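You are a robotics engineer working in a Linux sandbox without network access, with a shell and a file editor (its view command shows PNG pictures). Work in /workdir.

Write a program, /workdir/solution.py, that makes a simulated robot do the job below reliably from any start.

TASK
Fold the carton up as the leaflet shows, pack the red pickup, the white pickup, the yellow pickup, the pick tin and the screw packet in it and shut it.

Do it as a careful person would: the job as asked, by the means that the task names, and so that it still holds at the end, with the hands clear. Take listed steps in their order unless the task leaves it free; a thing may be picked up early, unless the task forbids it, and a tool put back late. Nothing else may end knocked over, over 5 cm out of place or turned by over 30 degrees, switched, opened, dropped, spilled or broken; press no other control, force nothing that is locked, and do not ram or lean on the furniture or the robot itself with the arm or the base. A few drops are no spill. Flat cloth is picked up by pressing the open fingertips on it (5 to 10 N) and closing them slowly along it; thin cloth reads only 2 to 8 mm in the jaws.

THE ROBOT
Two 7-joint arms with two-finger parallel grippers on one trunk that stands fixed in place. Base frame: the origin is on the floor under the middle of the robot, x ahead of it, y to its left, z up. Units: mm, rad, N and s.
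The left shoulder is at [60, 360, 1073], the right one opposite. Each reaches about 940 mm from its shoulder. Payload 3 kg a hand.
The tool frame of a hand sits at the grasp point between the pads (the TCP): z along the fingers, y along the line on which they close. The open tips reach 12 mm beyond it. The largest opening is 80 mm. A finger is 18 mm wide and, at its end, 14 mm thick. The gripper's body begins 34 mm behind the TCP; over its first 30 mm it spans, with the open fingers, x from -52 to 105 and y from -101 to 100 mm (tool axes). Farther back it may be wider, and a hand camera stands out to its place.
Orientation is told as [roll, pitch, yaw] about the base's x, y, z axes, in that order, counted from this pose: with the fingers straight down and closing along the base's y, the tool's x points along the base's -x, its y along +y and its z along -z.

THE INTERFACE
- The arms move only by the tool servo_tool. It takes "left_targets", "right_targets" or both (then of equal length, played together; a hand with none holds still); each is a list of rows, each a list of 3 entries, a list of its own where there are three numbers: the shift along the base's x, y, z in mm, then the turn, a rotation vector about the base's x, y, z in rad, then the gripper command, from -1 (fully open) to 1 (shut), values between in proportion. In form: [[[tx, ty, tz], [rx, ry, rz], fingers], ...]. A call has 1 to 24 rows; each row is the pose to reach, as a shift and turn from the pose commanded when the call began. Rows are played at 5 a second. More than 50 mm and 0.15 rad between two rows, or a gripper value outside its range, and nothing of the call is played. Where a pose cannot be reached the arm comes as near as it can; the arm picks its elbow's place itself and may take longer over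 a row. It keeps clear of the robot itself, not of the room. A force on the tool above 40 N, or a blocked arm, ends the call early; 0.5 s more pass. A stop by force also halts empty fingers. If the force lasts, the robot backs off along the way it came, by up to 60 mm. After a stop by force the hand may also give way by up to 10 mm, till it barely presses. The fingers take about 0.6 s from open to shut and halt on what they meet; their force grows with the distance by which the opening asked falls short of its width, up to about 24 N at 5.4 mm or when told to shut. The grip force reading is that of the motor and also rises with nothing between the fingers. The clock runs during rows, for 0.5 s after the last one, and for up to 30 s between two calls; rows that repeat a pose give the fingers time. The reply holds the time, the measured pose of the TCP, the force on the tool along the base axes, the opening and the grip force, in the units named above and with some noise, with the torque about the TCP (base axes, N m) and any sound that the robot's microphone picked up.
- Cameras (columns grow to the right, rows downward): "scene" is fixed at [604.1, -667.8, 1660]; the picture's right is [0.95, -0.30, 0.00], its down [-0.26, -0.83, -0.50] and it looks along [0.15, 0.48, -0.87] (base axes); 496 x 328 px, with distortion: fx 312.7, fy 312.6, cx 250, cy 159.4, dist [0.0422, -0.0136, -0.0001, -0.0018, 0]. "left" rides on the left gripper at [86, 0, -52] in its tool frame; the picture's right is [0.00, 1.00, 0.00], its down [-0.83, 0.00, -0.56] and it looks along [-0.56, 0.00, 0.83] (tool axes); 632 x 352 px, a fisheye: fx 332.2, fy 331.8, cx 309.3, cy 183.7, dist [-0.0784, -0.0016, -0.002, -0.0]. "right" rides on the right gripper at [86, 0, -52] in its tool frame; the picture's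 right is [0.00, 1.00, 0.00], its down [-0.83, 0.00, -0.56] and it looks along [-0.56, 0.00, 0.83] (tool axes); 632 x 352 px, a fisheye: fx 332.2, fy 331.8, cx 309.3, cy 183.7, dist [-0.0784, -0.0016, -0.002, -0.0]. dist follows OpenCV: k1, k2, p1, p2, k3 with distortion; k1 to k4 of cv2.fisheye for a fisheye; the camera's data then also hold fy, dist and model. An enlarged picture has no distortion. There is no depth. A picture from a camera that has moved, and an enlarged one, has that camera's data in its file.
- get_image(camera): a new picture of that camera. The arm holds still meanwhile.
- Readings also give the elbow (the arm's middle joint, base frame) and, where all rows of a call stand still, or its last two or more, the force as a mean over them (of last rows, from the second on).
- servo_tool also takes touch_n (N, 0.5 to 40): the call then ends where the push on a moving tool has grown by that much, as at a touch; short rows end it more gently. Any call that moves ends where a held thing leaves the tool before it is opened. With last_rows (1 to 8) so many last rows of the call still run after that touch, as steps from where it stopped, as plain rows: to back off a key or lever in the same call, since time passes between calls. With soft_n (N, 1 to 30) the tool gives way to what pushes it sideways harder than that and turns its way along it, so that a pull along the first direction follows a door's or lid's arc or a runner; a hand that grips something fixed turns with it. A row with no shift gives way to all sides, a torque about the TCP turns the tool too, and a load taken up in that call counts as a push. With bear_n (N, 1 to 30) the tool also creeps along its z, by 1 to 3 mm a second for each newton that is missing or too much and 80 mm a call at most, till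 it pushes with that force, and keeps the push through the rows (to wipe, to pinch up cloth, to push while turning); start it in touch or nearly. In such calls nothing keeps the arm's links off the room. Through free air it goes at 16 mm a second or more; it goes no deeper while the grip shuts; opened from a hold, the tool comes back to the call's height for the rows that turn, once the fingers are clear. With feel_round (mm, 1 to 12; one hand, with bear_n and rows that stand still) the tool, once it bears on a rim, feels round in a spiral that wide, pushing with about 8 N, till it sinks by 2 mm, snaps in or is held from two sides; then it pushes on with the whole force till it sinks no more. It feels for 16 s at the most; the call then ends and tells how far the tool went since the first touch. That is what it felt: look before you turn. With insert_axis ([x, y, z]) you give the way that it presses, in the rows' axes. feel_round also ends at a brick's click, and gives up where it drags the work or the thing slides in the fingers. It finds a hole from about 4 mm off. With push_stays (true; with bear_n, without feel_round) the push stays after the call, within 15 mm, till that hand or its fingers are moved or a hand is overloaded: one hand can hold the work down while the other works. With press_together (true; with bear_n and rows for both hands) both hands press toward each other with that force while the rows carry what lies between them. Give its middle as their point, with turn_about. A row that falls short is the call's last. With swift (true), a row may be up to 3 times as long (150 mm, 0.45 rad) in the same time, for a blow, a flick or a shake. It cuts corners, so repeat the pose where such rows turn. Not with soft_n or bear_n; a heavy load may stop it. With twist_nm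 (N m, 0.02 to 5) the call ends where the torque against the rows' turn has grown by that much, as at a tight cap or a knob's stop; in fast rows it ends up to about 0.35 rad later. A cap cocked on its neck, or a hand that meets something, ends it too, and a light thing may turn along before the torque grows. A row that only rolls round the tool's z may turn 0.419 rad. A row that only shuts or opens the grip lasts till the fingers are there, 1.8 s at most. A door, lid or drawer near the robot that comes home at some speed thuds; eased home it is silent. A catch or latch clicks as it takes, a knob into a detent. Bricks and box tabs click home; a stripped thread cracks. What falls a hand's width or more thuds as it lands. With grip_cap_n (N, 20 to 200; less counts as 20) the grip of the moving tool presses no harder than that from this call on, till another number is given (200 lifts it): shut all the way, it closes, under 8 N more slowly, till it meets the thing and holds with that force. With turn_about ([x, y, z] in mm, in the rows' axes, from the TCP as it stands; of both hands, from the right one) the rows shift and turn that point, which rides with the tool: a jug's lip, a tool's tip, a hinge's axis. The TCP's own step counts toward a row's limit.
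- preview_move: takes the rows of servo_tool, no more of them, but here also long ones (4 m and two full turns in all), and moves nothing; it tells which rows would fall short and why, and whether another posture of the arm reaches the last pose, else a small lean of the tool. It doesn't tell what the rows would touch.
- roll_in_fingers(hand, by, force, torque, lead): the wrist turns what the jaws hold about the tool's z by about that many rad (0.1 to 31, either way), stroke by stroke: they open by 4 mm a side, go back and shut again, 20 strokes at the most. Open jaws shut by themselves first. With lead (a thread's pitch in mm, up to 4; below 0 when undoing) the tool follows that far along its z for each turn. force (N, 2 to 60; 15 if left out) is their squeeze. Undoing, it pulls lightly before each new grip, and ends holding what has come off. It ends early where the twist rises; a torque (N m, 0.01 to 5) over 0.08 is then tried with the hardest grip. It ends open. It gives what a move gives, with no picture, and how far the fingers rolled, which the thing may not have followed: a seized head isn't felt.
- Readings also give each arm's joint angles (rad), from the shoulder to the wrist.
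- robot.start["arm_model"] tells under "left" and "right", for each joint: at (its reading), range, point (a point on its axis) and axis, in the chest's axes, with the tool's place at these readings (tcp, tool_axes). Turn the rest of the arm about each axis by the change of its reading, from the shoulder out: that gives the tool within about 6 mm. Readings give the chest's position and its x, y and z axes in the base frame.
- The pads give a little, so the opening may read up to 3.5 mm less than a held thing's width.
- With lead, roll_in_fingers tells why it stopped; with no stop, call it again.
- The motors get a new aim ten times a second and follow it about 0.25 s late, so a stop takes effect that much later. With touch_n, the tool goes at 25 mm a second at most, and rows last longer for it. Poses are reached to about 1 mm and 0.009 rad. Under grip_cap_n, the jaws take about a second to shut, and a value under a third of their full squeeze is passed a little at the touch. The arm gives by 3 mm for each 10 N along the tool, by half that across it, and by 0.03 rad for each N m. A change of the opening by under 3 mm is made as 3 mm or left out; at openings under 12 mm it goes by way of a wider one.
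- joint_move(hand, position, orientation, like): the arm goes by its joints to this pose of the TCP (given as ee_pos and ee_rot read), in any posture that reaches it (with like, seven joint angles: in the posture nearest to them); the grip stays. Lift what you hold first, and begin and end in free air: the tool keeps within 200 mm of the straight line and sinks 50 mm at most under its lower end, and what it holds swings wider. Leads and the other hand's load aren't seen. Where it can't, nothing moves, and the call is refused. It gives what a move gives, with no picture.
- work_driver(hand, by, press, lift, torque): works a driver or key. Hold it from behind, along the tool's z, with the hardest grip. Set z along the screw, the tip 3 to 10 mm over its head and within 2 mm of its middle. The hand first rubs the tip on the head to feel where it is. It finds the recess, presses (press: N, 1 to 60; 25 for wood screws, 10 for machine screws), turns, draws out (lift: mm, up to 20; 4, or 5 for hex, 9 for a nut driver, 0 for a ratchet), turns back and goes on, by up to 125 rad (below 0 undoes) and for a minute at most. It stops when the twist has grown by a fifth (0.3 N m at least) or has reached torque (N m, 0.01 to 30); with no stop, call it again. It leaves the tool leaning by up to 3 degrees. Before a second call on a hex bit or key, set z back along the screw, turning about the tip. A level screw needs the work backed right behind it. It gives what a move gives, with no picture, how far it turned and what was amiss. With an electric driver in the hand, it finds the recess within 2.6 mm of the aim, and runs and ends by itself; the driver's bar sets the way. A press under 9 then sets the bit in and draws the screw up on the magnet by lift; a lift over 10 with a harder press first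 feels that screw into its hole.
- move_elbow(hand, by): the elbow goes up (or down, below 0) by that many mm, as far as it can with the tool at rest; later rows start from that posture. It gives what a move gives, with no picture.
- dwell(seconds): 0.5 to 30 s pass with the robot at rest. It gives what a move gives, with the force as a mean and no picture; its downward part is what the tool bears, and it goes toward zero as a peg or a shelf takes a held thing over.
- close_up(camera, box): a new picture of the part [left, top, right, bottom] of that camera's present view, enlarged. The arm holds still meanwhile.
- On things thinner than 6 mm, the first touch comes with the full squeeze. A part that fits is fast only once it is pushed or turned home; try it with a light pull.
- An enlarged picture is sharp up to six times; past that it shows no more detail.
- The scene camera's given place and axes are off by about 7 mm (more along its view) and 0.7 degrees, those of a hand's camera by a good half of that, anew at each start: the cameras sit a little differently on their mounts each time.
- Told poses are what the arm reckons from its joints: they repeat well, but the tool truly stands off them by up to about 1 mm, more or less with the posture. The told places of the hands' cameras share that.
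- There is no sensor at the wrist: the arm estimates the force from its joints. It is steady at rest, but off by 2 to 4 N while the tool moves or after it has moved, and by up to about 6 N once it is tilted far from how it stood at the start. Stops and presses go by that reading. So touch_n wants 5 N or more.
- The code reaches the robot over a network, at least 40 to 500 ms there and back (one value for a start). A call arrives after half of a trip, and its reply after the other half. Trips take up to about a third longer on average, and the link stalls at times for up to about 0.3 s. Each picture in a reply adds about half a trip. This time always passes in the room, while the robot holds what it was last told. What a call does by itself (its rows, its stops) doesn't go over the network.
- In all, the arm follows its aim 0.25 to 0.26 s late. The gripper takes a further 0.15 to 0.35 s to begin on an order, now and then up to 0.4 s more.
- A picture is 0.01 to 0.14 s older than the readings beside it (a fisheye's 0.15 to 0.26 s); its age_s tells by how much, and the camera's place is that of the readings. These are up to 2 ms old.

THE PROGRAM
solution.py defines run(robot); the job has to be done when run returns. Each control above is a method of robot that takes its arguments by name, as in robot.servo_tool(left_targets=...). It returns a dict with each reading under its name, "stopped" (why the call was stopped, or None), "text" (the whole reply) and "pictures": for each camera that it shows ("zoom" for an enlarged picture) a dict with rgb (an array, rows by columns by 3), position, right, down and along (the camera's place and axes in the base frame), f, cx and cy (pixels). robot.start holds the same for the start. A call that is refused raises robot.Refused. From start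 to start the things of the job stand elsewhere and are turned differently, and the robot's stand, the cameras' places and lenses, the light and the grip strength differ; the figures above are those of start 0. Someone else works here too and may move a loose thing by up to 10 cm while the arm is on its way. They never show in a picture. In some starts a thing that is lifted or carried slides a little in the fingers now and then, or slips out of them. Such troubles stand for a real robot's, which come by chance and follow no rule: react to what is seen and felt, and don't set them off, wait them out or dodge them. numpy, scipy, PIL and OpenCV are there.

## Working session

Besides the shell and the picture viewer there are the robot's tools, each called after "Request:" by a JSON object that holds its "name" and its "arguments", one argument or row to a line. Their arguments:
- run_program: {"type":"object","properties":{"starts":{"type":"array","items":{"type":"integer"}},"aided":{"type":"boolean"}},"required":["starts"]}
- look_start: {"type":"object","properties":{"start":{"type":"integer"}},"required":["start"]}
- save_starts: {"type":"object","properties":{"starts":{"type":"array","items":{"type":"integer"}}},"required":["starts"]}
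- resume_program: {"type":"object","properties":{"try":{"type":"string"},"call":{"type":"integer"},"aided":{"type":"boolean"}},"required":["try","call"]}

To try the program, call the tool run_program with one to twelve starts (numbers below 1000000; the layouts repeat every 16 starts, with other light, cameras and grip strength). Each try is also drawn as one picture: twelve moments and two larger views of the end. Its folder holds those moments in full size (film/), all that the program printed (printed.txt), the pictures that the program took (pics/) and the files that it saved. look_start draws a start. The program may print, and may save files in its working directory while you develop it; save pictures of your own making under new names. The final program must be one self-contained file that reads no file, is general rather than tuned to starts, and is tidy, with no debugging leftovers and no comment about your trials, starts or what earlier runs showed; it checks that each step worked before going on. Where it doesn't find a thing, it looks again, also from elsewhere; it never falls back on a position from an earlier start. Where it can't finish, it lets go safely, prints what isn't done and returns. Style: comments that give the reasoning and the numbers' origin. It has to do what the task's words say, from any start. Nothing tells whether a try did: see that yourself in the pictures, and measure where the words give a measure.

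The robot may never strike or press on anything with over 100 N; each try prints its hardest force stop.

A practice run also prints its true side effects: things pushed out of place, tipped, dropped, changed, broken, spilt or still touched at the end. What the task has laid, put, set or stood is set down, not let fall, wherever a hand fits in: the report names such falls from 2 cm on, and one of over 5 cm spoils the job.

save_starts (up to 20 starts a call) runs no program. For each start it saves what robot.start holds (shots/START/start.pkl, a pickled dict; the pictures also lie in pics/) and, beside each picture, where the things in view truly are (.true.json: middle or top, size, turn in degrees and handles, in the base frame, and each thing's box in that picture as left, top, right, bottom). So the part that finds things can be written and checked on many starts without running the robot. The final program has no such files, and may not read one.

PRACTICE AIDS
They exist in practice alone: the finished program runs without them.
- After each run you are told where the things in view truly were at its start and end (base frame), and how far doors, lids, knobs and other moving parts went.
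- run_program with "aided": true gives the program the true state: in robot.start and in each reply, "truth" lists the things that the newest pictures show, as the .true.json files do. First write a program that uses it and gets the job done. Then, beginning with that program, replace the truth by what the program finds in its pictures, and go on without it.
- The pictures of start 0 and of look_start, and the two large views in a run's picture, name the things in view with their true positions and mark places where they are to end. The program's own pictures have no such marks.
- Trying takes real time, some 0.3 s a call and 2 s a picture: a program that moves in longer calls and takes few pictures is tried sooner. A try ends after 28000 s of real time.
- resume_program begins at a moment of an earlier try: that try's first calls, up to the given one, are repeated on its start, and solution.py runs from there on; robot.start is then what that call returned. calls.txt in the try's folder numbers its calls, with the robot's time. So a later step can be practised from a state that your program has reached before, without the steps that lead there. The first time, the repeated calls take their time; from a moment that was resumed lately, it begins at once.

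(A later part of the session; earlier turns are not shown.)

Request:
{"name": "run_program", "arguments": {
  "starts": [113,100,108,98,95,104],
  "aided": true
}}

```text
start 113: the program crashed; ended at 1576 s after 847 calls; force stops 1, the hardest at 40 N; side effects: red pickup was let fall 5 cm into its place; pick tin was let fall 5 cm into its place; picture: runs/120_start113/film.png
truly, at the start (base frame, mm): carton middle [738.0, -274.0, 741.0], turned 164.0 degrees; red pickup middle [874.0, 105.0, 758.0], turned -84.0 degrees; carton inside top [738.0, -276.0, 743.0], turned 164.0 degrees; white pickup middle [816.0, 95.0, 758.0], turned -93.0 degrees; yellow pickup middle [759.0, 86.0, 758.0], turned -86.0 degrees; pick tin middle [683.0, 130.0, 757.0], turned -78.0 degrees; screw packet middle [686.0, 50.0, 757.0], turned -94.0 degrees; grey t-shirt middle [765.0, 306.0, 781.0], its own corners (two of the hem, then the upper outer ends) [[629.0, 350.0, 742.0], [765.0, 324.0, 741.0], [679.0, 229.0, 743.0], [695.0, 384.0, 741.0]], the middle of its top edge [904.0, 297.0, 749.0], 13% lying open; packing board middle [769.0, 92.0, 744.0], turned -88.0 degrees; carton right side middle [631.0, -244.0, 741.0], turned to 0.0 degrees (shut 90.0, open 0.0); carton right back ear middle [601.0, -350.0, 741.0], turned to 0.0 degrees (shut 90.0, open 0.0); carton right front ear middle [663.0, -136.0, 741.0], turned to -0.0 degrees (shut 90.0, open 0.0); carton back wall middle [708.0, -381.0, 741.0], turned to -0.0 degrees (shut 90.0, open 0.0); carton front wall middle [769.0, -167.0, 741.0], turned to -0.0 degrees (shut 90.0, open 0.0); carton wall top middle [777.0, -141.0, 741.0], turned to -0.0 degrees (shut 90.0, open 0.0); carton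 inner wall middle [784.0, -114.0, 741.0], turned to -0.0 degrees (shut 90.0, open 0.0)
truly, at the end (base frame, mm): carton middle [681.0, -131.0, 741.0], turned 180.0 degrees; red pickup middle [644.0, -88.0, 774.0], turned -90.0 degrees; carton inside top [681.0, -132.0, 743.0], turned 180.0 degrees; white pickup middle [676.0, -101.0, 752.0], turned -91.0 degrees; yellow pickup middle [716.0, -97.0, 752.0], turned -91.0 degrees; pick tin middle [711.0, -174.0, 751.0], turned 1.0 degrees; screw packet middle [641.0, -171.0, 751.0], turned -92.0 degrees; carton right side middle [595.0, -130.0, 766.0], turned to 91.0 degrees (shut 90.0, open 0.0); carton right lid wing middle [600.0, -318.0, 832.0], turned to 97.3 degrees (shut 90.0, open 0.0); carton right back ear middle [622.0, -211.0, 765.0], turned to 94.9 degrees (shut 90.0, open 0.0); carton wall top middle [682.0, -47.0, 791.0], turned to 87.3 degrees (shut 90.0, open 0.0); carton inner wall middle [682.0, -51.0, 767.0], turned to 91.8 degrees (shut 90.0, open 0.0); carton lid middle [680.0, -326.0, 814.0], turned to -1.0 degrees (shut 90.0, open 0.0); carton front wall middle [682.0, -44.0, 766.0], turned to 89.4 degrees (shut 90.0, open 0.0); carton back wall middle [680.0, -238.0, 755.0], turned to 34.3 degrees (shut 90.0, open 0.0); carton left back ear middle [739.0, -212.0, 766.0], turned to 94.4 degrees (shut 90.0, open 0.0)
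truly, parts that move: carton right side turns from 90 (shut) to 0 (open) degrees: 0 at the start, 0 to 141.6 on the way, 91 at the end; carton right back ear turns from 90 (shut) to 0 (open) degrees: 0 at the start, -8.1 to 164.1 on the way, 94.9 at the end; carton right front ear turns from 90 (shut) to 0 (open) degrees: -0 at the start, -7.9 to 118.1 on the way, 89.6 at the end; carton back wall turns from 90 (shut) to 0 (open) degrees: -0 at the start, -2 to 36 on the way, 34.3 at the end; carton front wall turns from 90 (shut) to 0 (open) degrees: -0 at the start, -0.6 to 93.3 on the way, 89.4 at the end; carton wall top turns from 90 (shut) to 0 (open) degrees: -0 at the start, -0.5 to 98.7 on the way, 87.3 at the end; carton inner wall turns from 90 (shut) to 0 (open) degrees: -0 at the start, -0 to 106.7 on the way, 91.8 at the end; carton left side turns from 90 (shut) to 0 (open) degrees: 0 at the start, -0.1 to 143.4 on the way, 90.7 at the end
cannot be made out in there.
  see741 r q0.58 656 -126 1.9 err 0.2 6.0 1.9 BA38/34
  thing744 screw packet 617 -172 -90 r770 q0.89 in -37 -42 err -0.5 -0.2 1 z751 tilt0
  see747 r q0.56 655 -134 -0.0 err -0.8 -1.9 -0.0 BA34/34
  thing753 yellow pickup 690 -101 -90 r780 q0.77 in 36 30 err -0.3 -4.6 0 z752 tilt0
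  thing753 yellow pickup 690 -101 -90 r780 q0.77 in 36 30 err -0.3 -4.6 0 z752 tilt0
   felt 3.3 e[1 1 0] F[0 0 1] w34 d 2 -1 0
  see760 r q0.49 657 -133 -0.3 err 0.9 -0.5 -0.3 BA34/34
   felt 7.3 e[1 0 0] F[-1 -1 0] w17 d 2 -1 0
  see768 r q0.69 656 -133 -0.1 err 0.0 -1.2 -0.1 BA34/34
  thing772 yellow pickup 691 -100 -90 r780 q0.84 in 36 31 err 0.5 -1.8 1 z752 tilt0
  see775 r q0.74 656 -129 0.1 err 0.1 2.7 0.1 BA33/34
  thing778 pick tin 686 -175 -90 r824 q0.91 in 32 -44 err 0.0 -0.2 0 z751 tilt0
  see781 r q0.61 656 -131 1.3 err -0.5 1.3 1.3 BA40/34
  thing784 white pickup 651 -101 -90 r749 q0.83 in -4 30 err 0.5 1.0 1 z752 tilt0
  see787 r q0.69 655 -134 -0.0 err -0.6 -1.9 -0.0 BA34/34
The red pickup went into the tray and is nowhere else, but cannot be made out in there.
  see832 r q0.59 656 -126 1.8 err 0.0 5.8 1.8 BA38/34
  see835 l q0.70 654 -132 -0.3 err -1.6 -0.5 -0.3 BA26/34
  see843 r q0.79 681 -128 -0.2 err 0.1 3.0 -0.2 BA33/34
== shut call 843 t1566
Traceback (most recent call last):
  File "solution.py", line 2040, in run
    j=dev(Try)(robot); j.stages("survey lay_blank calibrate_left fold_sides fold_ears stand_sides fold_front fold_back start_wings fold_wings fold_flap pack2 shut end")
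                       ~~~~~~~~^^^^^^^^^^^^^^^^^^^^^^^^^^^^^^^^^^^^^^^^^^^^^^^^^^^^^^^^^^^^^^^^^^^^^^^^^^^^^^^^^^^^^^^^^^^^^^^^^^^^^^^^^^^^^^^^^^^^^^^^^^^^^^^^^^^^^^^^^
  File "solution.py", line 2033, in stages
    try: take_step(s,getattr(s,n))
         ~~~~~~~~~^^^^^^^^^^^^^^^^
  File "solution.py", line 1890, in take_step
    step()
    ~~~~^^
  File "solution.py", line 1880, in shut
    self.achieve('shutting the lid', self.is_shut, self.close_lid)
    ~~~~~~~~~~~~^^^^^^^^^^^^^^^^^^^^^^^^^^^^^^^^^^^^^^^^^^^^^^^^^^
  File "solution.py", line 697, in achieve
    if is_done():
       ~~~~~~~^^
  File "solution.py", line 1876, in is_shut
    self.peek(view, share)  # DEV
    ^^^^^^^^^
AttributeError: 'Dev' object has no attribute 'peek'

start 100: the program crashed; ended at 1464 s after 731 calls; force stops 0; side effects: px white was dropped, not set down; px yellow was dropped, not set down; px tin was dropped, not set down; red pickup was let fall 4 cm into its place; white pickup was let fall 7 cm into its place; yellow pickup was let fall 5 cm into its place; picture: runs/120_start100/film.png
truly, at the start (base frame, mm): carton middle [731.0, -166.0, 741.0], turned -164.0 degrees; red pickup middle [822.0, 235.0, 758.0], turned -70.0 degrees; carton inside top [732.0, -167.0, 743.0], turned -164.0 degrees; white pickup middle [768.0, 212.0, 758.0], turned -79.0 degrees; yellow pickup middle [714.0, 188.0, 758.0], turned -72.0 degrees; pick tin middle [630.0, 213.0, 757.0], turned -64.0 degrees; screw packet middle [652.0, 136.0, 757.0], turned -80.0 degrees; carton right side middle [625.0, -197.0, 741.0], turned to 0.0 degrees (shut 90.0, open 0.0); carton right back ear middle [656.0, -303.0, 741.0], turned to 0.0 degrees (shut 90.0, open 0.0);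 carton right front ear middle [593.0, -89.0, 741.0], turned to -0.0 degrees (shut 90.0, open 0.0); carton front wall middle [700.0, -59.0, 741.0], turned to -0.0 degrees (shut 90.0, open 0.0); carton back wall middle [763.0, -272.0, 741.0], turned to -0.0 degrees (shut 90.0, open 0.0); packing board middle [723.0, 197.0, 744.0], turned -74.0 degrees; carton wall top middle [692.0, -32.0, 741.0], turned to -0.0 degrees (shut 90.0, open 0.0); carton inner wall middle [684.0, -6.0, 741.0], turned to 0.0 degrees (shut 90.0, open 0.0); grey t-shirt middle [715.0, 456.0, 781.0], its own corners (two of the hem, then the upper outer ends) [[579.0, 500.0, 742.0], [715.0, 474.0, 741.0], [629.0, 379.0, 743.0], [645.0, 535.0, 741.0]], the middle of its top edge [854.0, 447.0, 749.0], 13% lying open
truly, at the end (base frame, mm): carton middle [630.0, -130.0, 741.0], turned 180.0 degrees; red pickup middle [595.0, -82.0, 776.0], turned -90.0 degrees; carton inside top [630.0, -132.0, 743.0], turned 180.0 degrees; white pickup middle [625.0, -103.0, 752.0], turned -90.0 degrees; yellow pickup middle [664.0, -103.0, 752.0], turned -90.0 degrees; pick tin middle [652.0, -167.0, 751.0], turned -24.0 degrees; screw packet middle [590.0, -171.0, 751.0], turned -90.0 degrees; carton right side middle [543.0, -130.0, 766.0], turned to 89.6 degrees (shut 90.0, open 0.0); carton right lid wing middle [550.0, -318.0, 831.0], turned to 97.8 degrees (shut 90.0, open 0.0); carton right back ear middle [570.0, -211.0, 766.0], turned to 94.9 degrees (shut 90.0, open 0.0); carton wall top middle [630.0, -46.0, 791.0], turned to 87.7 degrees (shut 90.0, open 0.0); carton inner wall middle [630.0, -50.0, 767.0], turned to 91.4 degrees (shut 90.0, open 0.0); carton lid middle [629.0, -326.0, 813.0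], turned to -1.1 degrees (shut 90.0, open 0.0); carton front wall middle [630.0, -43.0, 766.0], turned to 89.4 degrees (shut 90.0, open 0.0); carton back wall middle [629.0, -237.0, 755.0], turned to 34.1 degrees (shut 90.0, open 0.0); carton left back ear middle [688.0, -212.0, 766.0], turned to 92.3 degrees (shut 90.0, open 0.0)
truly, parts that move: carton right side turns from 90 (shut) to 0 (open) degrees: 0 at the start, 0 to 140.3 on the way, 89.6 at the end; carton right back ear turns from 90 (shut) to 0 (open) degrees: 0 at the start, -7.3 to 164.1 on the way, 94.9 at the end; carton right front ear turns from 90 (shut) to 0 (open) degrees: -0 at the start, -7.1 to 123.1 on the way, 89.6 at the end; carton front wall turns from 90 (shut) to 0 (open) degrees: -0 at the start, -1.4 to 93.8 on the way, 89.4 at the end; carton back wall turns from 90 (shut) to 0 (open) degrees: -0 at the start, -0.5 to 35.5 on the way, 34.1 at the end; carton wall top turns from 90 (shut) to 0 (open) degrees: -0 at the start, -0.5 to 98.5 on the way, 87.7 at the end; carton inner wall turns from 90 (shut) to 0 (open) degrees: 0 at the start, 0 to 110 on the way, 91.4 at the end; carton right lid wing turns from 90 (shut) to 0 (open) degrees: 0 at the start, 0 to 170.7 on the way, 97.8 at the end
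 q0.87 in -5 28 err -0.3 0.8 0 z752 tilt0
  see604 r q0.79 628 -133 -0.1 err -1.9 -2.5 -0.1 BA34/34
  thing607 red pickup 821 235 -72 r771 q0.90 in 190 366 err -1.2 0.5 -2 z758 tilt0
   felt 7.9 e[-0 1 0] F[-1 -0 3] w34 d 0 0 0
  see614 r q0.83 628 -132 -0.0 err -2.0 -2.2 -0.0 BA33/34
  DROP red pickup 0.8
Trouble with packing the red pickup: test drop.
  see621 r q0.77 628 -132 -0.1 err -2.1 -2.4 -0.1 BA33/34
The red pickup went into the tray and is nowhere else, but cannot be made out in there.
  see658 r q0.75 628 -131 -0.1 err -1.8 -1.4 -0.1 BA33/34
  thing661 screw packet 590 -168 -90 r748 q0.92 in -40 -38 err -0.5 3.3 0 z751 tilt0
  see664 r q0.66 628 -133 -0.1 err -2.1 -3.2 -0.1 BA34/34
  thing667 yellow pickup 665 -99 -90 r759 q0.81 in 35 31 err 0.7 3.6 0 z752 tilt0
  see670 r q0.77 628 -133 -0.1 err -1.8 -2.9 -0.1 BA34/34
  thing673 pick tin 652 -165 -90 r791 q0.91 in 22 -35 err -0.3 2.0 0 z751 tilt0
  see676 r q0.67 629 -132 -0.3 err -0.9 -1.8 -0.3 BA33/34
  thing679 white pickup 625 -102 -90 r730 q0.87 in -5 28 err -0.3 0.8 0 z752 tilt0
  see682 r q0.76 628 -132 -0.0 err -2.2 -2.5 -0.0 BA33/34
The red pickup went into the tray and is nowhere else, but cannot be made out in there.
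  see727 r q0.75 628 -131 -0.1 err -1.8 -1.4 -0.1 BA33/34
== shut call 727 t1456
Traceback (most recent call last):
  File "solution.py", line 2040, in run
    j=dev(Try)(robot); j.stages("survey lay_blank calibrate_left fold_sides fold_ears stand_sides fold_front fold_back start_wings fold_wings fold_flap pack2 shut end")
                       ~~~~~~~~^^^^^^^^^^^^^^^^^^^^^^^^^^^^^^^^^^^^^^^^^^^^^^^^^^^^^^^^^^^^^^^^^^^^^^^^^^^^^^^^^^^^^^^^^^^^^^^^^^^^^^^^^^^^^^^^^^^^^^^^^^^^^^^^^^^^^^^^^
  File "solution.py", line 2033, in stages
    try: take_step(s,getattr(s,n))
         ~~~~~~~~~^^^^^^^^^^^^^^^^
  File "solution.py", line 1890, in take_step
    step()
    ~~~~^^
  File "solution.py", line 1880, in shut
    self.achieve('shutting the lid', self.is_shut, self.close_lid)
    ~~~~~~~~~~~~^^^^^^^^^^^^^^^^^^^^^^^^^^^^^^^^^^^^^^^^^^^^^^^^^^
  File "solution.py", line 697, in achieve
    if is_done():
       ~~~~~~~^^
  File "solution.py", line 1876, in is_shut
    self.peek(view, share)  # DEV
    ^^^^^^^^^
AttributeError: 'Dev' object has no attribute 'peek'

start 108: the program crashed; ended at 1612 s after 762 calls; force stops 0; side effects: px tin was dropped, not set down; red pickup was let fall 4 cm into its place; pick tin was let fall 7 cm into its place; picture: runs/120_start108/film.png
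truly, at the start (base frame, mm): carton middle [715.0, -216.0, 741.0], turned -178.0 degrees; red pickup middle [678.0, 94.0, 758.0], turned 94.0 degrees; carton inside top [715.0, -218.0, 743.0], turned -178.0 degrees; white pickup middle [736.0, 102.0, 758.0], turned 85.0 degrees; yellow pickup middle [794.0, 109.0, 758.0], turned 92.0 degrees; pick tin middle [868.0, 63.0, 757.0], turned 100.0 degrees; screw packet middle [868.0, 143.0, 757.0], turned 84.0 degrees; carton right side middle [604.0, -219.0, 741.0], turned to 0.0 degrees (shut 90.0, open 0.0); carton right back ear middle [608.0, -330.0, 741.0], turned to 0.0 degrees (shut 90.0, open 0.0); grey t-shirt middle [715.0, 356.0, 781.0], its own corners (two of the hem, then the upper outer ends) [[579.0, 400.0, 742.0], [715.0, 374.0, 741.0], [629.0, 279.0, 743.0], [645.0, 434.0, 741.0]], the middle of its top edge [854.0, 347.0, 749.0], 13% lying open; carton right front ear middle [601.0, -107.0, 741.0], turned to -0.0 degrees (shut 90.0, open 0.0); carton back wall middle [719.0, -327.0, 741.0], turned to -0.0 degrees (shut 90.0, open 0.0); carton right lid wing middle [621.0, -440.0, 741.0], turned to 0.0 degrees (shut 90.0, open 0.0); packing board middle [783.0, 103.0, 744.0], turned 90.0 degrees; carton front wall middle [712.0, -105.0, 741.0], turned to -0.0 degrees (shut 90.0, open 0.0); carton lid middle [722.0, -433.0, 741.0], turned to 0.0 degrees (shut 90.0, open 0.0)
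truly, at the end (base frame, mm): carton middle [630.0, -129.0, 741.0], turned -180.0 degrees; red pickup middle [598.0, -63.0, 783.0], turned 90.0 degrees; carton inside top [630.0, -131.0, 743.0], turned -180.0 degrees; white pickup middle [624.0, -99.0, 752.0], turned 90.0 degrees; yellow pickup middle [665.0, -101.0, 752.0], turned 90.0 degrees; pick tin middle [656.0, -177.0, 751.0], turned 172.0 degrees; screw packet middle [588.0, -155.0, 769.0], turned -91.0 degrees; carton right side middle [544.0, -129.0, 766.0], turned to 90.1 degrees (shut 90.0, open 0.0); carton right lid wing middle [551.0, -317.0, 832.0], turned to 97.6 degrees (shut 90.0, open 0.0); carton right back ear middle [571.0, -210.0, 766.0], turned to 94.9 degrees (shut 90.0, open 0.0); carton wall top middle [630.0, -46.0, 790.0], turned to 92.4 degrees (shut 90.0, open 0.0); carton inner wall middle [630.0, -50.0, 766.0], turned to 86.8 degrees (shut 90.0, open 0.0); carton lid middle [630.0, -324.0, 814.0], turned to -0.8 degrees (shut 90.0, open 0.0); carton front wall middle [630.0, -42.0, 766.0], turned to 89.4 degrees (shut 90.0, open 0.0); carton back wall middle [630.0, -236.0, 755.0], turned to 34.4 degrees (shut 90.0, open 0.0); carton left back ear middle [689.0, -211.0, 765.0], turned to 93.4 degrees (shut 90.0, open 0.0)
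truly, parts that move: carton right side turns from 90 (shut) to 0 (open) degrees: 0 at the start, 0 to 141.3 on the way, 90.1 at the end; carton right back ear turns from 90 (shut) to 0 (open) degrees: 0 at the start, -9.2 to 164.1 on the way, 94.9 at the end; carton right front ear turns from 90 (shut) to 0 (open) degrees: -0 at the start, -9 to 126 on the way, 89.6 at the end; carton back wall turns from 90 (shut) to 0 (open) degrees: -0 at the start, -0.5 to 35.4 on the way, 34.4 at the end; carton right lid wing turns from 90 (shut) to 0 (open) degrees: 0 at the start, 0 to 170.4 on the way, 97.6 at the end; carton front wall turns from 90 (shut) to 0 (open) degrees: -0 at the start, -0.8 to 94 on the way, 89.4 at the end; carton lid turns from 90 (shut) to 0 (open) degrees: 0 at the start, -3.2 to 13.3 on the way, -0.8 at the end; carton wall top turns from 90 (shut) to 0 (open) degrees: -0 at the start, -0.6 to 98.9 on the way, 92.4 at the end
 err -2.3 -2.1 0.3 BA34/35
  thing702 white pickup 627 -96 -90 r728 q0.77 in -1 34 err 0.2 -1.3 0 z752 tilt0
  thing702 white pickup 627 -96 -90 r728 q0.77 in -1 34 err 0.2 -1.3 0 z752 tilt0
   felt 19.4 e[0 0 0] F[2 -3 3] w0 d 3 0 0
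   dragged [-13.   7.   0.] e[1 -1 3] F[4 -4 6] w0 d 2 1 0
  see713 r q0.82 628 -132 0.4 err -2.3 -2.9 0.4 BA34/34
  thing718 white pickup 620 -95 -90 r722 q0.69 in -8 36 err 1.2 -2.8 1 z752 tilt0
  thing718 white pickup 620 -95 -90 r722 q0.69 in -8 36 err 1.2 -2.8 1 z752 tilt0
   felt 2.7 e[0 -0 0] F[1 -2 2] w33 d 2 1 0
  see725 r q0.59 628 -131 0.3 err -1.9 -2.4 0.3 BA34/34
   felt 7.7 e[1 -0 0] F[0 1 2] w17 d 2 1 0
  see733 r q0.81 628 -131 0.4 err -2.1 -2.5 0.4 BA34/34
  thing737 white pickup 625 -98 -90 r727 q0.82 in -4 33 err 0.9 1.1 0 z752 tilt0
  see740 r q0.83 628 -132 0.4 err -2.0 -2.6 0.4 BA34/34
  thing743 yellow pickup 665 -100 -90 r760 q0.88 in 36 31 err -0.1 1.5 0 z752 tilt0
  see746 r q0.83 628 -132 0.3 err -1.5 -2.5 0.3 BA34/34
  thing749 screw packet 590 -172 -93 r751 q0.81 in -39 -42 err 1.6 -17.2 -2 z769 tilt90
  see752 r q0.58 628 -133 0.4 err -2.4 -3.9 0.4 BA35/34
  thing755 pick tin 656 -175 -90 r801 q0.81 in 28 -44 err 0.1 2.0 0 z751 tilt0
  see758 r q0.65 629 -131 0.1 err -1.0 -2.2 0.1 BA34/34
== shut call 758 t1603
Traceback (most recent call last):
  File "solution.py", line 2040, in run
    j=dev(Try)(robot); j.stages("survey lay_blank calibrate_left fold_sides fold_ears stand_sides fold_front fold_back start_wings fold_wings fold_flap pack2 shut end")
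                       ~~~~~~~~^^^^^^^^^^^^^^^^^^^^^^^^^^^^^^^^^^^^^^^^^^^^^^^^^^^^^^^^^^^^^^^^^^^^^^^^^^^^^^^^^^^^^^^^^^^^^^^^^^^^^^^^^^^^^^^^^^^^^^^^^^^^^^^^^^^^^^^^^
  File "solution.py", line 2033, in stages
    try: take_step(s,getattr(s,n))
         ~~~~~~~~~^^^^^^^^^^^^^^^^
  File "solution.py", line 1890, in take_step
    step()
    ~~~~^^
  File "solution.py", line 1880, in shut
    self.achieve('shutting the lid', self.is_shut, self.close_lid)
    ~~~~~~~~~~~~^^^^^^^^^^^^^^^^^^^^^^^^^^^^^^^^^^^^^^^^^^^^^^^^^^
  File "solution.py", line 697, in achieve
    if is_done():
       ~~~~~~~^^
  File "solution.py", line 1876, in is_shut
    self.peek(view, share)  # DEV
    ^^^^^^^^^
AttributeError: 'Dev' object has no attribute 'peek'

start 98: the program crashed; ended at 1356 s after 686 calls; force stops 0; side effects: px screws was dropped, not set down; screw packet was let fall 6 cm into its place; picture: runs/120_start98/film.png
truly, at the start (base frame, mm): carton middle [692.0, -174.0, 741.0], turned -158.0 degrees; red pickup middle [610.0, 201.0, 758.0], turned 90.0 degrees; carton inside top [692.0, -175.0, 743.0], turned -158.0 degrees; white pickup middle [668.0, 205.0, 758.0], turned 81.0 degrees; yellow pickup middle [727.0, 209.0, 758.0], turned 88.0 degrees; pick tin middle [797.0, 158.0, 757.0], turned 96.0 degrees; screw packet middle [803.0, 238.0, 757.0], turned 80.0 degrees; carton right side middle [589.0, -215.0, 741.0], turned to 0.0 degrees (shut 90.0, open 0.0); carton right back ear middle [630.0, -318.0, 741.0], turned to 0.0 degrees (shut 90.0, open 0.0); carton right front ear middle [546.0, -111.0, 741.0], turned to -0.0 degrees (shut 90.0, open 0.0); packing board middle [715.0, 204.0, 744.0], turned 86.0 degrees; carton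 back wall middle [733.0, -277.0, 741.0], turned to -0.0 degrees (shut 90.0, open 0.0); carton front wall middle [650.0, -71.0, 741.0], turned to -0.0 degrees (shut 90.0, open 0.0); carton right lid wing middle [681.0, -416.0, 741.0], turned to 0.0 degrees (shut 90.0, open 0.0); carton wall top middle [639.0, -45.0, 741.0], turned to -0.0 degrees (shut 90.0, open 0.0); grey t-shirt middle [715.0, 456.0, 781.0], its own corners (two of the hem, then the upper outer ends) [[579.0, 500.0, 742.0], [715.0, 474.0, 741.0], [629.0, 379.0, 743.0], [645.0, 534.0, 741.0]], the middle of its top edge [854.0, 447.0, 749.0], 13% lying open
truly, at the end (base frame, mm): carton middle [627.0, -131.0, 741.0], turned 179.0 degrees; red pickup middle [584.0, -101.0, 752.0], turned 89.0 degrees; carton inside top [627.0, -132.0, 743.0], turned 179.0 degrees; white pickup middle [624.0, -94.0, 752.0], turned 89.0 degrees; yellow pickup middle [664.0, -102.0, 752.0], turned 90.0 degrees; pick tin middle [657.0, -175.0, 751.0], turned 134.0 degrees; screw packet middle [589.0, -174.0, 751.0], turned 88.0 degrees; carton right side middle [540.0, -129.0, 766.0], turned to 89.1 degrees (shut 90.0, open 0.0); carton right lid wing middle [544.0, -318.0, 830.0], turned to 97.5 degrees (shut 90.0, open 0.0); carton right back ear middle [566.0, -211.0, 766.0], turned to 92.5 degrees (shut 90.0, open 0.0); carton wall top middle [629.0, -47.0, 791.0], turned to 89.6 degrees (shut 90.0, open 0.0); carton right front ear middle [571.0, -46.0, 766.0], turned to 89.6 degrees (shut 90.0, open 0.0); carton inner wall middle [629.0, -51.0, 766.0], turned to 89.6 degrees (shut 90.0, open 0.0); carton lid middle [624.0, -327.0, 813.0], turned to -0.9 degrees (shut 90.0, open 0.0); carton front wall middle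 [629.0, -44.0, 766.0], turned to 89.4 degrees (shut 90.0, open 0.0); carton back wall middle [625.0, -238.0, 755.0], turned to 33.5 degrees (shut 90.0, open 0.0)
truly, parts that move: carton right side turns from 90 (shut) to 0 (open) degrees: 0 at the start, 0 to 139.6 on the way, 89.1 at the end; carton right back ear turns from 90 (shut) to 0 (open) degrees: 0 at the start, -6.5 to 161.6 on the way, 92.5 at the end; carton right front ear turns from 90 (shut) to 0 (open) degrees: -0 at the start, -6.4 to 130.4 on the way, 89.6 at the end; carton back wall turns from 90 (shut) to 0 (open) degrees: -0 at the start, -0.7 to 35.4 on the way, 33.5 at the end; carton front wall turns from 90 (shut) to 0 (open) degrees: -0 at the start, -1.2 to 94.3 on the way, 89.4 at the end; carton right lid wing turns from 90 (shut) to 0 (open) degrees: 0 at the start, -0.7 to 170.7 on the way, 97.5 at the end; carton wall top turns from 90 (shut) to 0 (open) degrees: -0 at the start, -0.6 to 98.9 on the way, 89.6 at the end; carton inner wall turns from 90 (shut) to 0 (open) degrees: -0 at the start, -0 to 107.2 on the way, 89.6 at the end
rr -0.2 -0.2 -2 z752 tilt0
  thing628 yellow pickup 656 -99 -93 r752 q0.82 in 27 30 err -0.2 -0.2 -2 z752 tilt0
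   felt 19.8 e[0 1 0] F[-0 0 2] w34 d -3 -0 -1
Trouble with packing the yellow pickup: it is not in the fingers.
  see636 r q0.74 622 -136 -0.3 err -3.7 -6.4 0.7 BA35/34
  thing640 yellow pickup 656 -99 -90 r752 q0.85 in 27 30 err -0.2 -0.2 1 z752 tilt0
  thing640 yellow pickup 656 -99 -90 r752 q0.85 in 27 30 err -0.2 -0.2 1 z752 tilt0
   felt 19.9 e[0 -0 0] F[1 1 2] w0 d -3 -0 -1
   dragged [15.  0.  0.] e[-0 0 3] F[-2 1 5] w0 d -3 -0 -1
  see650 r q0.71 622 -137 -0.3 err -3.9 -7.2 0.7 BA35/34
  thing654 yellow pickup 671 -99 -90 r764 q0.85 in 42 30 err -0.2 -0.2 1 z752 tilt0
  thing654 yellow pickup 671 -99 -90 r764 q0.85 in 42 30 err -0.2 -0.2 1 z752 tilt0
   felt 3.6 e[0 0 0] F[0 -0 2] w34 d -2 -1 -1
  see661 r q0.64 627 -131 -0.8 err -0.3 -0.4 0.2 BA33/34
   felt 7.4 e[0 1 0] F[-1 0 1] w18 d -2 -1 -1
  see669 r q0.70 625 -136 -0.8 err -1.7 -5.3 0.2 BA34/34
  thing673 yellow pickup 664 -101 -90 r760 q0.88 in 35 28 err 0.1 0.6 0 z752 tilt0
  see676 r q0.76 625 -136 -0.8 err -1.8 -4.7 0.2 BA34/34
  thing679 screw packet 589 -172 -90 r750 q0.90 in -40 -42 err 0.3 2.2 2 z751 tilt0
  see682 r q0.55 625 -141 -2.3 err -1.7 -9.6 -1.3 BA42/34
== shut call 682 t1347
Traceback (most recent call last):
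  File "solution.py", line 2040, in run
    j=dev(Try)(robot); j.stages("survey lay_blank calibrate_left fold_sides fold_ears stand_sides fold_front fold_back start_wings fold_wings fold_flap pack2 shut end")
                       ~~~~~~~~^^^^^^^^^^^^^^^^^^^^^^^^^^^^^^^^^^^^^^^^^^^^^^^^^^^^^^^^^^^^^^^^^^^^^^^^^^^^^^^^^^^^^^^^^^^^^^^^^^^^^^^^^^^^^^^^^^^^^^^^^^^^^^^^^^^^^^^^^
  File "solution.py", line 2033, in stages
    try: take_step(s,getattr(s,n))
         ~~~~~~~~~^^^^^^^^^^^^^^^^
  File "solution.py", line 1890, in take_step
    step()
    ~~~~^^
  File "solution.py", line 1880, in shut
    self.achieve('shutting the lid', self.is_shut, self.close_lid)
    ~~~~~~~~~~~~^^^^^^^^^^^^^^^^^^^^^^^^^^^^^^^^^^^^^^^^^^^^^^^^^^
  File "solution.py", line 697, in achieve
    if is_done():
       ~~~~~~~^^
  File "solution.py", line 1876, in is_shut
    self.peek(view, share)  # DEV
    ^^^^^^^^^
AttributeError: 'Dev' object has no attribute 'peek'

start 95: the program crashed; ended at 1341 s after 570 calls; force stops 0; side effects: none; picture: runs/120_start95/film.png
truly, at the start (base frame, mm): carton middle [699.0, -319.0, 741.0], turned 163.0 degrees; red pickup middle [829.0, 23.0, 758.0], turned -86.0 degrees; carton inside top [699.0, -321.0, 743.0], turned 163.0 degrees; white pickup middle [771.0, 15.0, 758.0], turned -95.0 degrees; yellow pickup middle [713.0, 7.0, 758.0], turned -88.0 degrees; pick tin middle [640.0, 54.0, 757.0], turned -80.0 degrees; screw packet middle [639.0, -26.0, 757.0], turned -96.0 degrees; carton right side middle [593.0, -287.0, 741.0], turned to 0.0 degrees (shut 90.0, open 0.0); carton right back ear middle [561.0, -393.0, 741.0], turned to 0.0 degrees (shut 90.0, open 0.0); carton right front ear middle [626.0, -179.0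, 741.0], turned to -0.0 degrees (shut 90.0, open 0.0); carton back wall middle [667.0, -426.0, 741.0], turned to -0.0 degrees (shut 90.0, open 0.0); carton front wall middle [732.0, -213.0, 741.0], turned to -0.0 degrees (shut 90.0, open 0.0); carton right lid wing middle [538.0, -500.0, 741.0], turned to 0.0 degrees (shut 90.0, open 0.0); carton wall top middle [740.0, -186.0, 741.0], turned to -0.0 degrees (shut 90.0, open 0.0); grey t-shirt middle [715.0, 306.0, 781.0], its own corners (two of the hem, then the upper outer ends) [[579.0, 350.0, 742.0], [715.0, 324.0, 741.0], [629.0, 229.0, 743.0], [645.0, 385.0, 741.0]], the middle of its top edge [854.0, 297.0, 749.0], 13% lying open; carton inner wall middle [748.0, -160.0, 741.0], turned to 0.0 degrees (shut 90.0, open 0.0)
truly, at the end (base frame, mm): carton middle [625.0, -175.0, 741.0], turned 179.0 degrees; red pickup middle [584.0, -139.0, 752.0], turned -91.0 degrees; carton inside top [625.0, -177.0, 743.0], turned 179.0 degrees; white pickup middle [626.0, -144.0, 752.0], turned -91.0 degrees; yellow pickup middle [664.0, -146.0, 752.0], turned -90.0 degrees; pick tin middle [655.0, -223.0, 751.0], turned -90.0 degrees; screw packet middle [586.0, -216.0, 751.0], turned -91.0 degrees; carton right lid wing middle [544.0, -360.0, 833.0], turned to 98.4 degrees (shut 90.0, open 0.0); carton right side middle [539.0, -174.0, 766.0], turned to 90.7 degrees (shut 90.0, open 0.0); carton right back ear middle [566.0, -256.0, 766.0], turned to 94.1 degrees (shut 90.0, open 0.0); carton wall top middle [626.0, -91.0, 791.0], turned to 87.5 degrees (shut 90.0, open 0.0); carton lid middle [623.0, -369.0, 816.0], turned to -0.8 degrees (shut 90.0, open 0.0); carton inner wall middle [626.0, -95.0, 767.0], turned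 to 91.7 degrees (shut 90.0, open 0.0); carton front wall middle [626.0, -88.0, 766.0], turned to 89.4 degrees (shut 90.0, open 0.0); carton back wall middle [624.0, -282.0, 756.0], turned to 35.1 degrees (shut 90.0, open 0.0); carton left back ear middle [684.0, -257.0, 766.0], turned to 94.3 degrees (shut 90.0, open 0.0)
truly, parts that move: carton right side turns from 90 (shut) to 0 (open) degrees: 0 at the start, 0 to 140.7 on the way, 90.7 at the end; carton right back ear turns from 90 (shut) to 0 (open) degrees: 0 at the start, -8.1 to 163.2 on the way, 94.1 at the end; carton right front ear turns from 90 (shut) to 0 (open) degrees: -0 at the start, -8 to 129.1 on the way, 89.6 at the end; carton back wall turns from 90 (shut) to 0 (open) degrees: -0 at the start, -0.5 to 35.4 on the way, 35.1 at the end; carton front wall turns from 90 (shut) to 0 (open) degrees: -0 at the start, -0.1 to 94.1 on the way, 89.4 at the end; carton right lid wing turns from 90 (shut) to 0 (open) degrees: 0 at the start, 0 to 171 on the way, 98.4 at the end; carton wall top turns from 90 (shut) to 0 (open) degrees: -0 at the start, -0.5 to 98.9 on the way, 87.5 at the end; carton inner wall turns from 90 (shut) to 0 (open) degrees: 0 at the start, 0 to 109.1 on the way, 91.7 at the end
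op.
  see510 r q0.76 626 -177 -0.8 err 1.4 -1.8 0.2 BA35/35
  thing514 red pickup 592 -143 -93 r732 q0.60 in -36 32 err 1.4 -12.8 -2 z775 tilt38
  thing514 red pickup 592 -143 -93 r732 q0.60 in -36 32 err 1.4 -12.8 -2 z775 tilt38
   felt 18.7 e[2 -1 0] F[0 1 1] w34 d -3 -0 -0
  see521 r q0.49 626 -176 -0.6 err 1.0 -0.9 0.4 BA35/35
   felt 23.0 e[1 -0 0] F[-0 1 -0] w18 d -3 -0 -0
  see529 r q0.75 627 -176 -0.7 err 1.8 -1.1 0.3 BA35/35
  thing533 red pickup 585 -140 -90 r725 q0.85 in -44 34 err 0.8 -1.4 1 z752 tilt0
  see536 r q0.75 627 -176 -0.7 err 1.7 -1.2 0.3 BA35/35
  thing539 screw packet 587 -215 -90 r780 q0.82 in -40 -41 err 1.4 1.1 1 z751 tilt0
  see542 r q0.54 626 -177 -0.6 err 1.2 -1.6 0.4 BA35/35
  thing545 yellow pickup 665 -144 -90 r787 q0.84 in 36 31 err 0.8 1.7 0 z752 tilt0
  see548 r q0.79 627 -177 -0.8 err 2.2 -2.2 0.2 BA35/35
  thing551 pick tin 655 -221 -90 r832 q0.88 in 28 -46 err 0.4 1.8 0 z751 tilt180
  see554 r q0.68 626 -177 -0.5 err 1.0 -1.8 0.5 BA35/35
  thing557 white pickup 626 -144 -90 r758 q0.84 in -2 31 err 0.3 0.2 1 z752 tilt0
  see560 r q0.75 626 -178 -0.5 err 1.0 -2.8 0.5 BA35/35
  thing563 red pickup 585 -142 -90 r726 q0.86 in -44 33 err 0.8 -2.9 1 z752 tilt0
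  see566 r q0.73 627 -176 -0.7 err 1.8 -1.4 0.3 BA35/35
== shut call 566 t1331
Traceback (most recent call last):
  File "solution.py", line 2040, in run
    j=dev(Try)(robot); j.stages("survey lay_blank calibrate_left fold_sides fold_ears stand_sides fold_front fold_back start_wings fold_wings fold_flap pack2 shut end")
                       ~~~~~~~~^^^^^^^^^^^^^^^^^^^^^^^^^^^^^^^^^^^^^^^^^^^^^^^^^^^^^^^^^^^^^^^^^^^^^^^^^^^^^^^^^^^^^^^^^^^^^^^^^^^^^^^^^^^^^^^^^^^^^^^^^^^^^^^^^^^^^^^^^
  File "solution.py", line 2033, in stages
    try: take_step(s,getattr(s,n))
         ~~~~~~~~~^^^^^^^^^^^^^^^^
  File "solution.py", line 1890, in take_step
    step()
    ~~~~^^
  File "solution.py", line 1880, in shut
    self.achieve('shutting the lid', self.is_shut, self.close_lid)
    ~~~~~~~~~~~~^^^^^^^^^^^^^^^^^^^^^^^^^^^^^^^^^^^^^^^^^^^^^^^^^^
  File "solution.py", line 697, in achieve
    if is_done():
       ~~~~~~~^^
  File "solution.py", line 1876, in is_shut
    self.peek(view, share)  # DEV
    ^^^^^^^^^
AttributeError: 'Dev' object has no attribute 'peek'

start 104: the program crashed; ended at 1420 s after 693 calls; force stops 0; side effects: px tin was dropped, not set down; red pickup was let fall 4 cm into its place; yellow pickup was let fall 3 cm into its place; pick tin was let fall 7 cm into its place; screw packet was let fall 5 cm into its place; picture: runs/120_start104/film.png
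truly, at the start (base frame, mm): carton middle [721.0, -164.0, 741.0], turned 173.0 degrees; red pickup middle [840.0, 157.0, 758.0], turned -94.0 degrees; carton inside top [720.0, -166.0, 743.0], turned 173.0 degrees; white pickup middle [781.0, 157.0, 758.0], turned -103.0 degrees; yellow pickup middle [723.0, 157.0, 758.0], turned -96.0 degrees; pick tin middle [656.0, 213.0, 757.0], turned -88.0 degrees; screw packet middle [645.0, 133.0, 757.0], turned -104.0 degrees; carton right back ear middle [596.0, -259.0, 741.0], turned to 0.0 degrees (shut 90.0, open 0.0); carton back wall middle [706.0, -274.0, 741.0], turned to -0.0 degrees (shut 90.0, open 0.0); carton right side middle [610.0, -150.0, 741.0], turned to 0.0 degrees (shut 90.0, open 0.0); carton right lid wing middle [592.0, -370.0, 741.0], turned to 0.0 degrees (shut 90.0, open 0.0); carton lid middle [692.0, -380.0, 741.0], turned to 0.0 degrees (shut 90.0, open 0.0); packing board middle [735.0, 161.0, 744.0], turned -98.0 degrees; grey t-shirt middle [715.0, 456.0, 781.0], its own corners (two of the hem, then the upper outer ends) [[579.0, 500.0, 742.0], [715.0, 474.0, 741.0], [629.0, 379.0, 743.0], [645.0, 534.0, 741.0]], the middle of its top edge [854.0, 447.0, 749.0], 13% lying open; carton left back ear middle [816.0, -288.0, 741.0], turned to 0.0 degrees (shut 90.0, open 0.0); carton right front ear middle [625.0, -38.0, 741.0], turned to -0.0 degrees (shut 90.0, open 0.0)
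truly, at the end (base frame, mm): carton middle [627.0, -130.0, 741.0], turned 180.0 degrees; red pickup middle [596.0, -81.0, 776.0], turned -90.0 degrees; carton inside top [627.0, -132.0, 743.0], turned 180.0 degrees; white pickup middle [623.0, -97.0, 752.0], turned -94.0 degrees; yellow pickup middle [655.0, -65.0, 782.0], turned -90.0 degrees; pick tin middle [653.0, -154.0, 751.0], turned -48.0 degrees; screw packet middle [587.0, -174.0, 751.0], turned -90.0 degrees; carton right lid wing middle [547.0, -315.0, 834.0], turned to 97.7 degrees (shut 90.0, open 0.0); carton right side middle [541.0, -130.0, 766.0], turned to 90.8 degrees (shut 90.0, open 0.0); carton right back ear middle [568.0, -211.0, 766.0], turned to 95.0 degrees (shut 90.0, open 0.0); carton wall top middle [627.0, -47.0, 791.0], turned to 87.4 degrees (shut 90.0, open 0.0); carton lid middle [627.0, -324.0, 817.0], turned to -0.5 degrees (shut 90.0, open 0.0); carton inner wall middle [627.0, -51.0, 767.0], turned to 91.8 degrees (shut 90.0, open 0.0); carton front wall middle [627.0, -43.0, 766.0], turned to 89.4 degrees (shut 90.0, open 0.0); carton back wall middle [627.0, -237.0, 756.0], turned to 35.5 degrees (shut 90.0, open 0.0); carton left back ear middle [686.0, -211.0, 766.0], turned to 94.9 degrees (shut 90.0, open 0.0)
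truly, parts that move: carton right back ear turns from 90 (shut) to 0 (open) degrees: 0 at the start, -8.4 to 164.3 on the way, 95 at the end; carton back wall turns from 90 (shut) to 0 (open) degrees: -0 at the start, -0.2 to 35.8 on the way, 35.5 at the end; carton right side turns from 90 (shut) to 0 (open) degrees: 0 at the start, 0 to 140.9 on the way, 90.8 at the end; carton right lid wing turns from 90 (shut) to 0 (open) degrees: 0 at the start, 0 to 170.4 on the way, 97.7 at the end; carton lid turns from 90 (shut) to 0 (open) degrees: 0 at the start, -3 to 13.3 on the way, -0.5 at the end; carton left back ear turns from 90 (shut) to 0 (open) degrees: 0 at the start, -16 to 164.2 on the way, 94.9 at the end; carton right front ear turns from 90 (shut) to 0 (open) degrees: -0 at the start, -8.3 to 127.3 on the way, 89.6 at the end; carton left lid wing turns from 90 (shut) to 0 (open) degrees: 0 at the start, -1.4 to 170.2 on the way, 97.6 at the end
gged [-26.   7.   0.] e[1 -1 3] F[1 -2 4] w0 d -3 0 0
  see551 r q0.75 627 -132 0.0 err -0.4 -2.0 0.0 BA36/35
  thing555 red pickup 816 163 -93 r781 q0.91 in 186 294 err 0.1 -1.3 2 z758 tilt0
   felt 7.3 e[0 -1 0] F[1 0 2] w33 d -3 0 0
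  see564 r q0.74 627 -132 0.0 err -0.4 -2.2 0.0 BA36/35
  DROP red pickup 0.74
Trouble with packing the red pickup: test drop.
  see571 r q0.72 626 -133 0.0 err -0.5 -2.6 0.0 BA36/35
The red pickup went into the tray and is nowhere else, but cannot be made out in there.
  see608 r q0.70 627 -132 0.0 err -0.3 -1.6 0.0 BA35/35
  thing611 screw packet 586 -172 -90 r749 q0.86 in -43 -42 err -0.6 1.8 0 z751 tilt0
  see614 r q0.55 626 -133 0.1 err -0.7 -3.3 0.1 BA36/35
The yellow pickup went into the tray and is nowhere else, but cannot be made out in there.
  see644 r q0.69 627 -132 0.1 err -0.5 -1.6 0.1 BA35/35
  thing647 white pickup 623 -98 -93 r726 q0.81 in -7 32 err 0.2 -0.8 1 z752 tilt0
  see650 r q0.71 626 -133 0.1 err -0.8 -3.0 0.1 BA36/35
  thing653 pick tin 653 -154 -90 r785 q0.85 in 24 -23 err 0.4 0.3 0 z751 tilt0
  see656 r q0.71 627 -133 0.0 err -0.4 -2.6 0.0 BA36/35
The red pickup went into the tray and is nowhere else, but cannot be made out in there.
  see689 r q0.68 627 -132 0.0 err -0.4 -1.5 0.0 BA35/35
== shut call 689 t1412
Traceback (most recent call last):
  File "solution.py", line 2040, in run
    j=dev(Try)(robot); j.stages("survey lay_blank calibrate_left fold_sides fold_ears stand_sides fold_front fold_back start_wings fold_wings fold_flap pack2 shut end")
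                       ~~~~~~~~^^^^^^^^^^^^^^^^^^^^^^^^^^^^^^^^^^^^^^^^^^^^^^^^^^^^^^^^^^^^^^^^^^^^^^^^^^^^^^^^^^^^^^^^^^^^^^^^^^^^^^^^^^^^^^^^^^^^^^^^^^^^^^^^^^^^^^^^^
  File "solution.py", line 2033, in stages
    try: take_step(s,getattr(s,n))
         ~~~~~~~~~^^^^^^^^^^^^^^^^
  File "solution.py", line 1890, in take_step
    step()
    ~~~~^^
  File "solution.py", line 1880, in shut
    self.achieve('shutting the lid', self.is_shut, self.close_lid)
    ~~~~~~~~~~~~^^^^^^^^^^^^^^^^^^^^^^^^^^^^^^^^^^^^^^^^^^^^^^^^^^
  File "solution.py", line 697, in achieve
    if is_done():
       ~~~~~~~^^
  File "solution.py", line 1876, in is_shut
    self.peek(view, share)  # DEV
    ^^^^^^^^^
AttributeError: 'Dev' object has no attribute 'peek'
```

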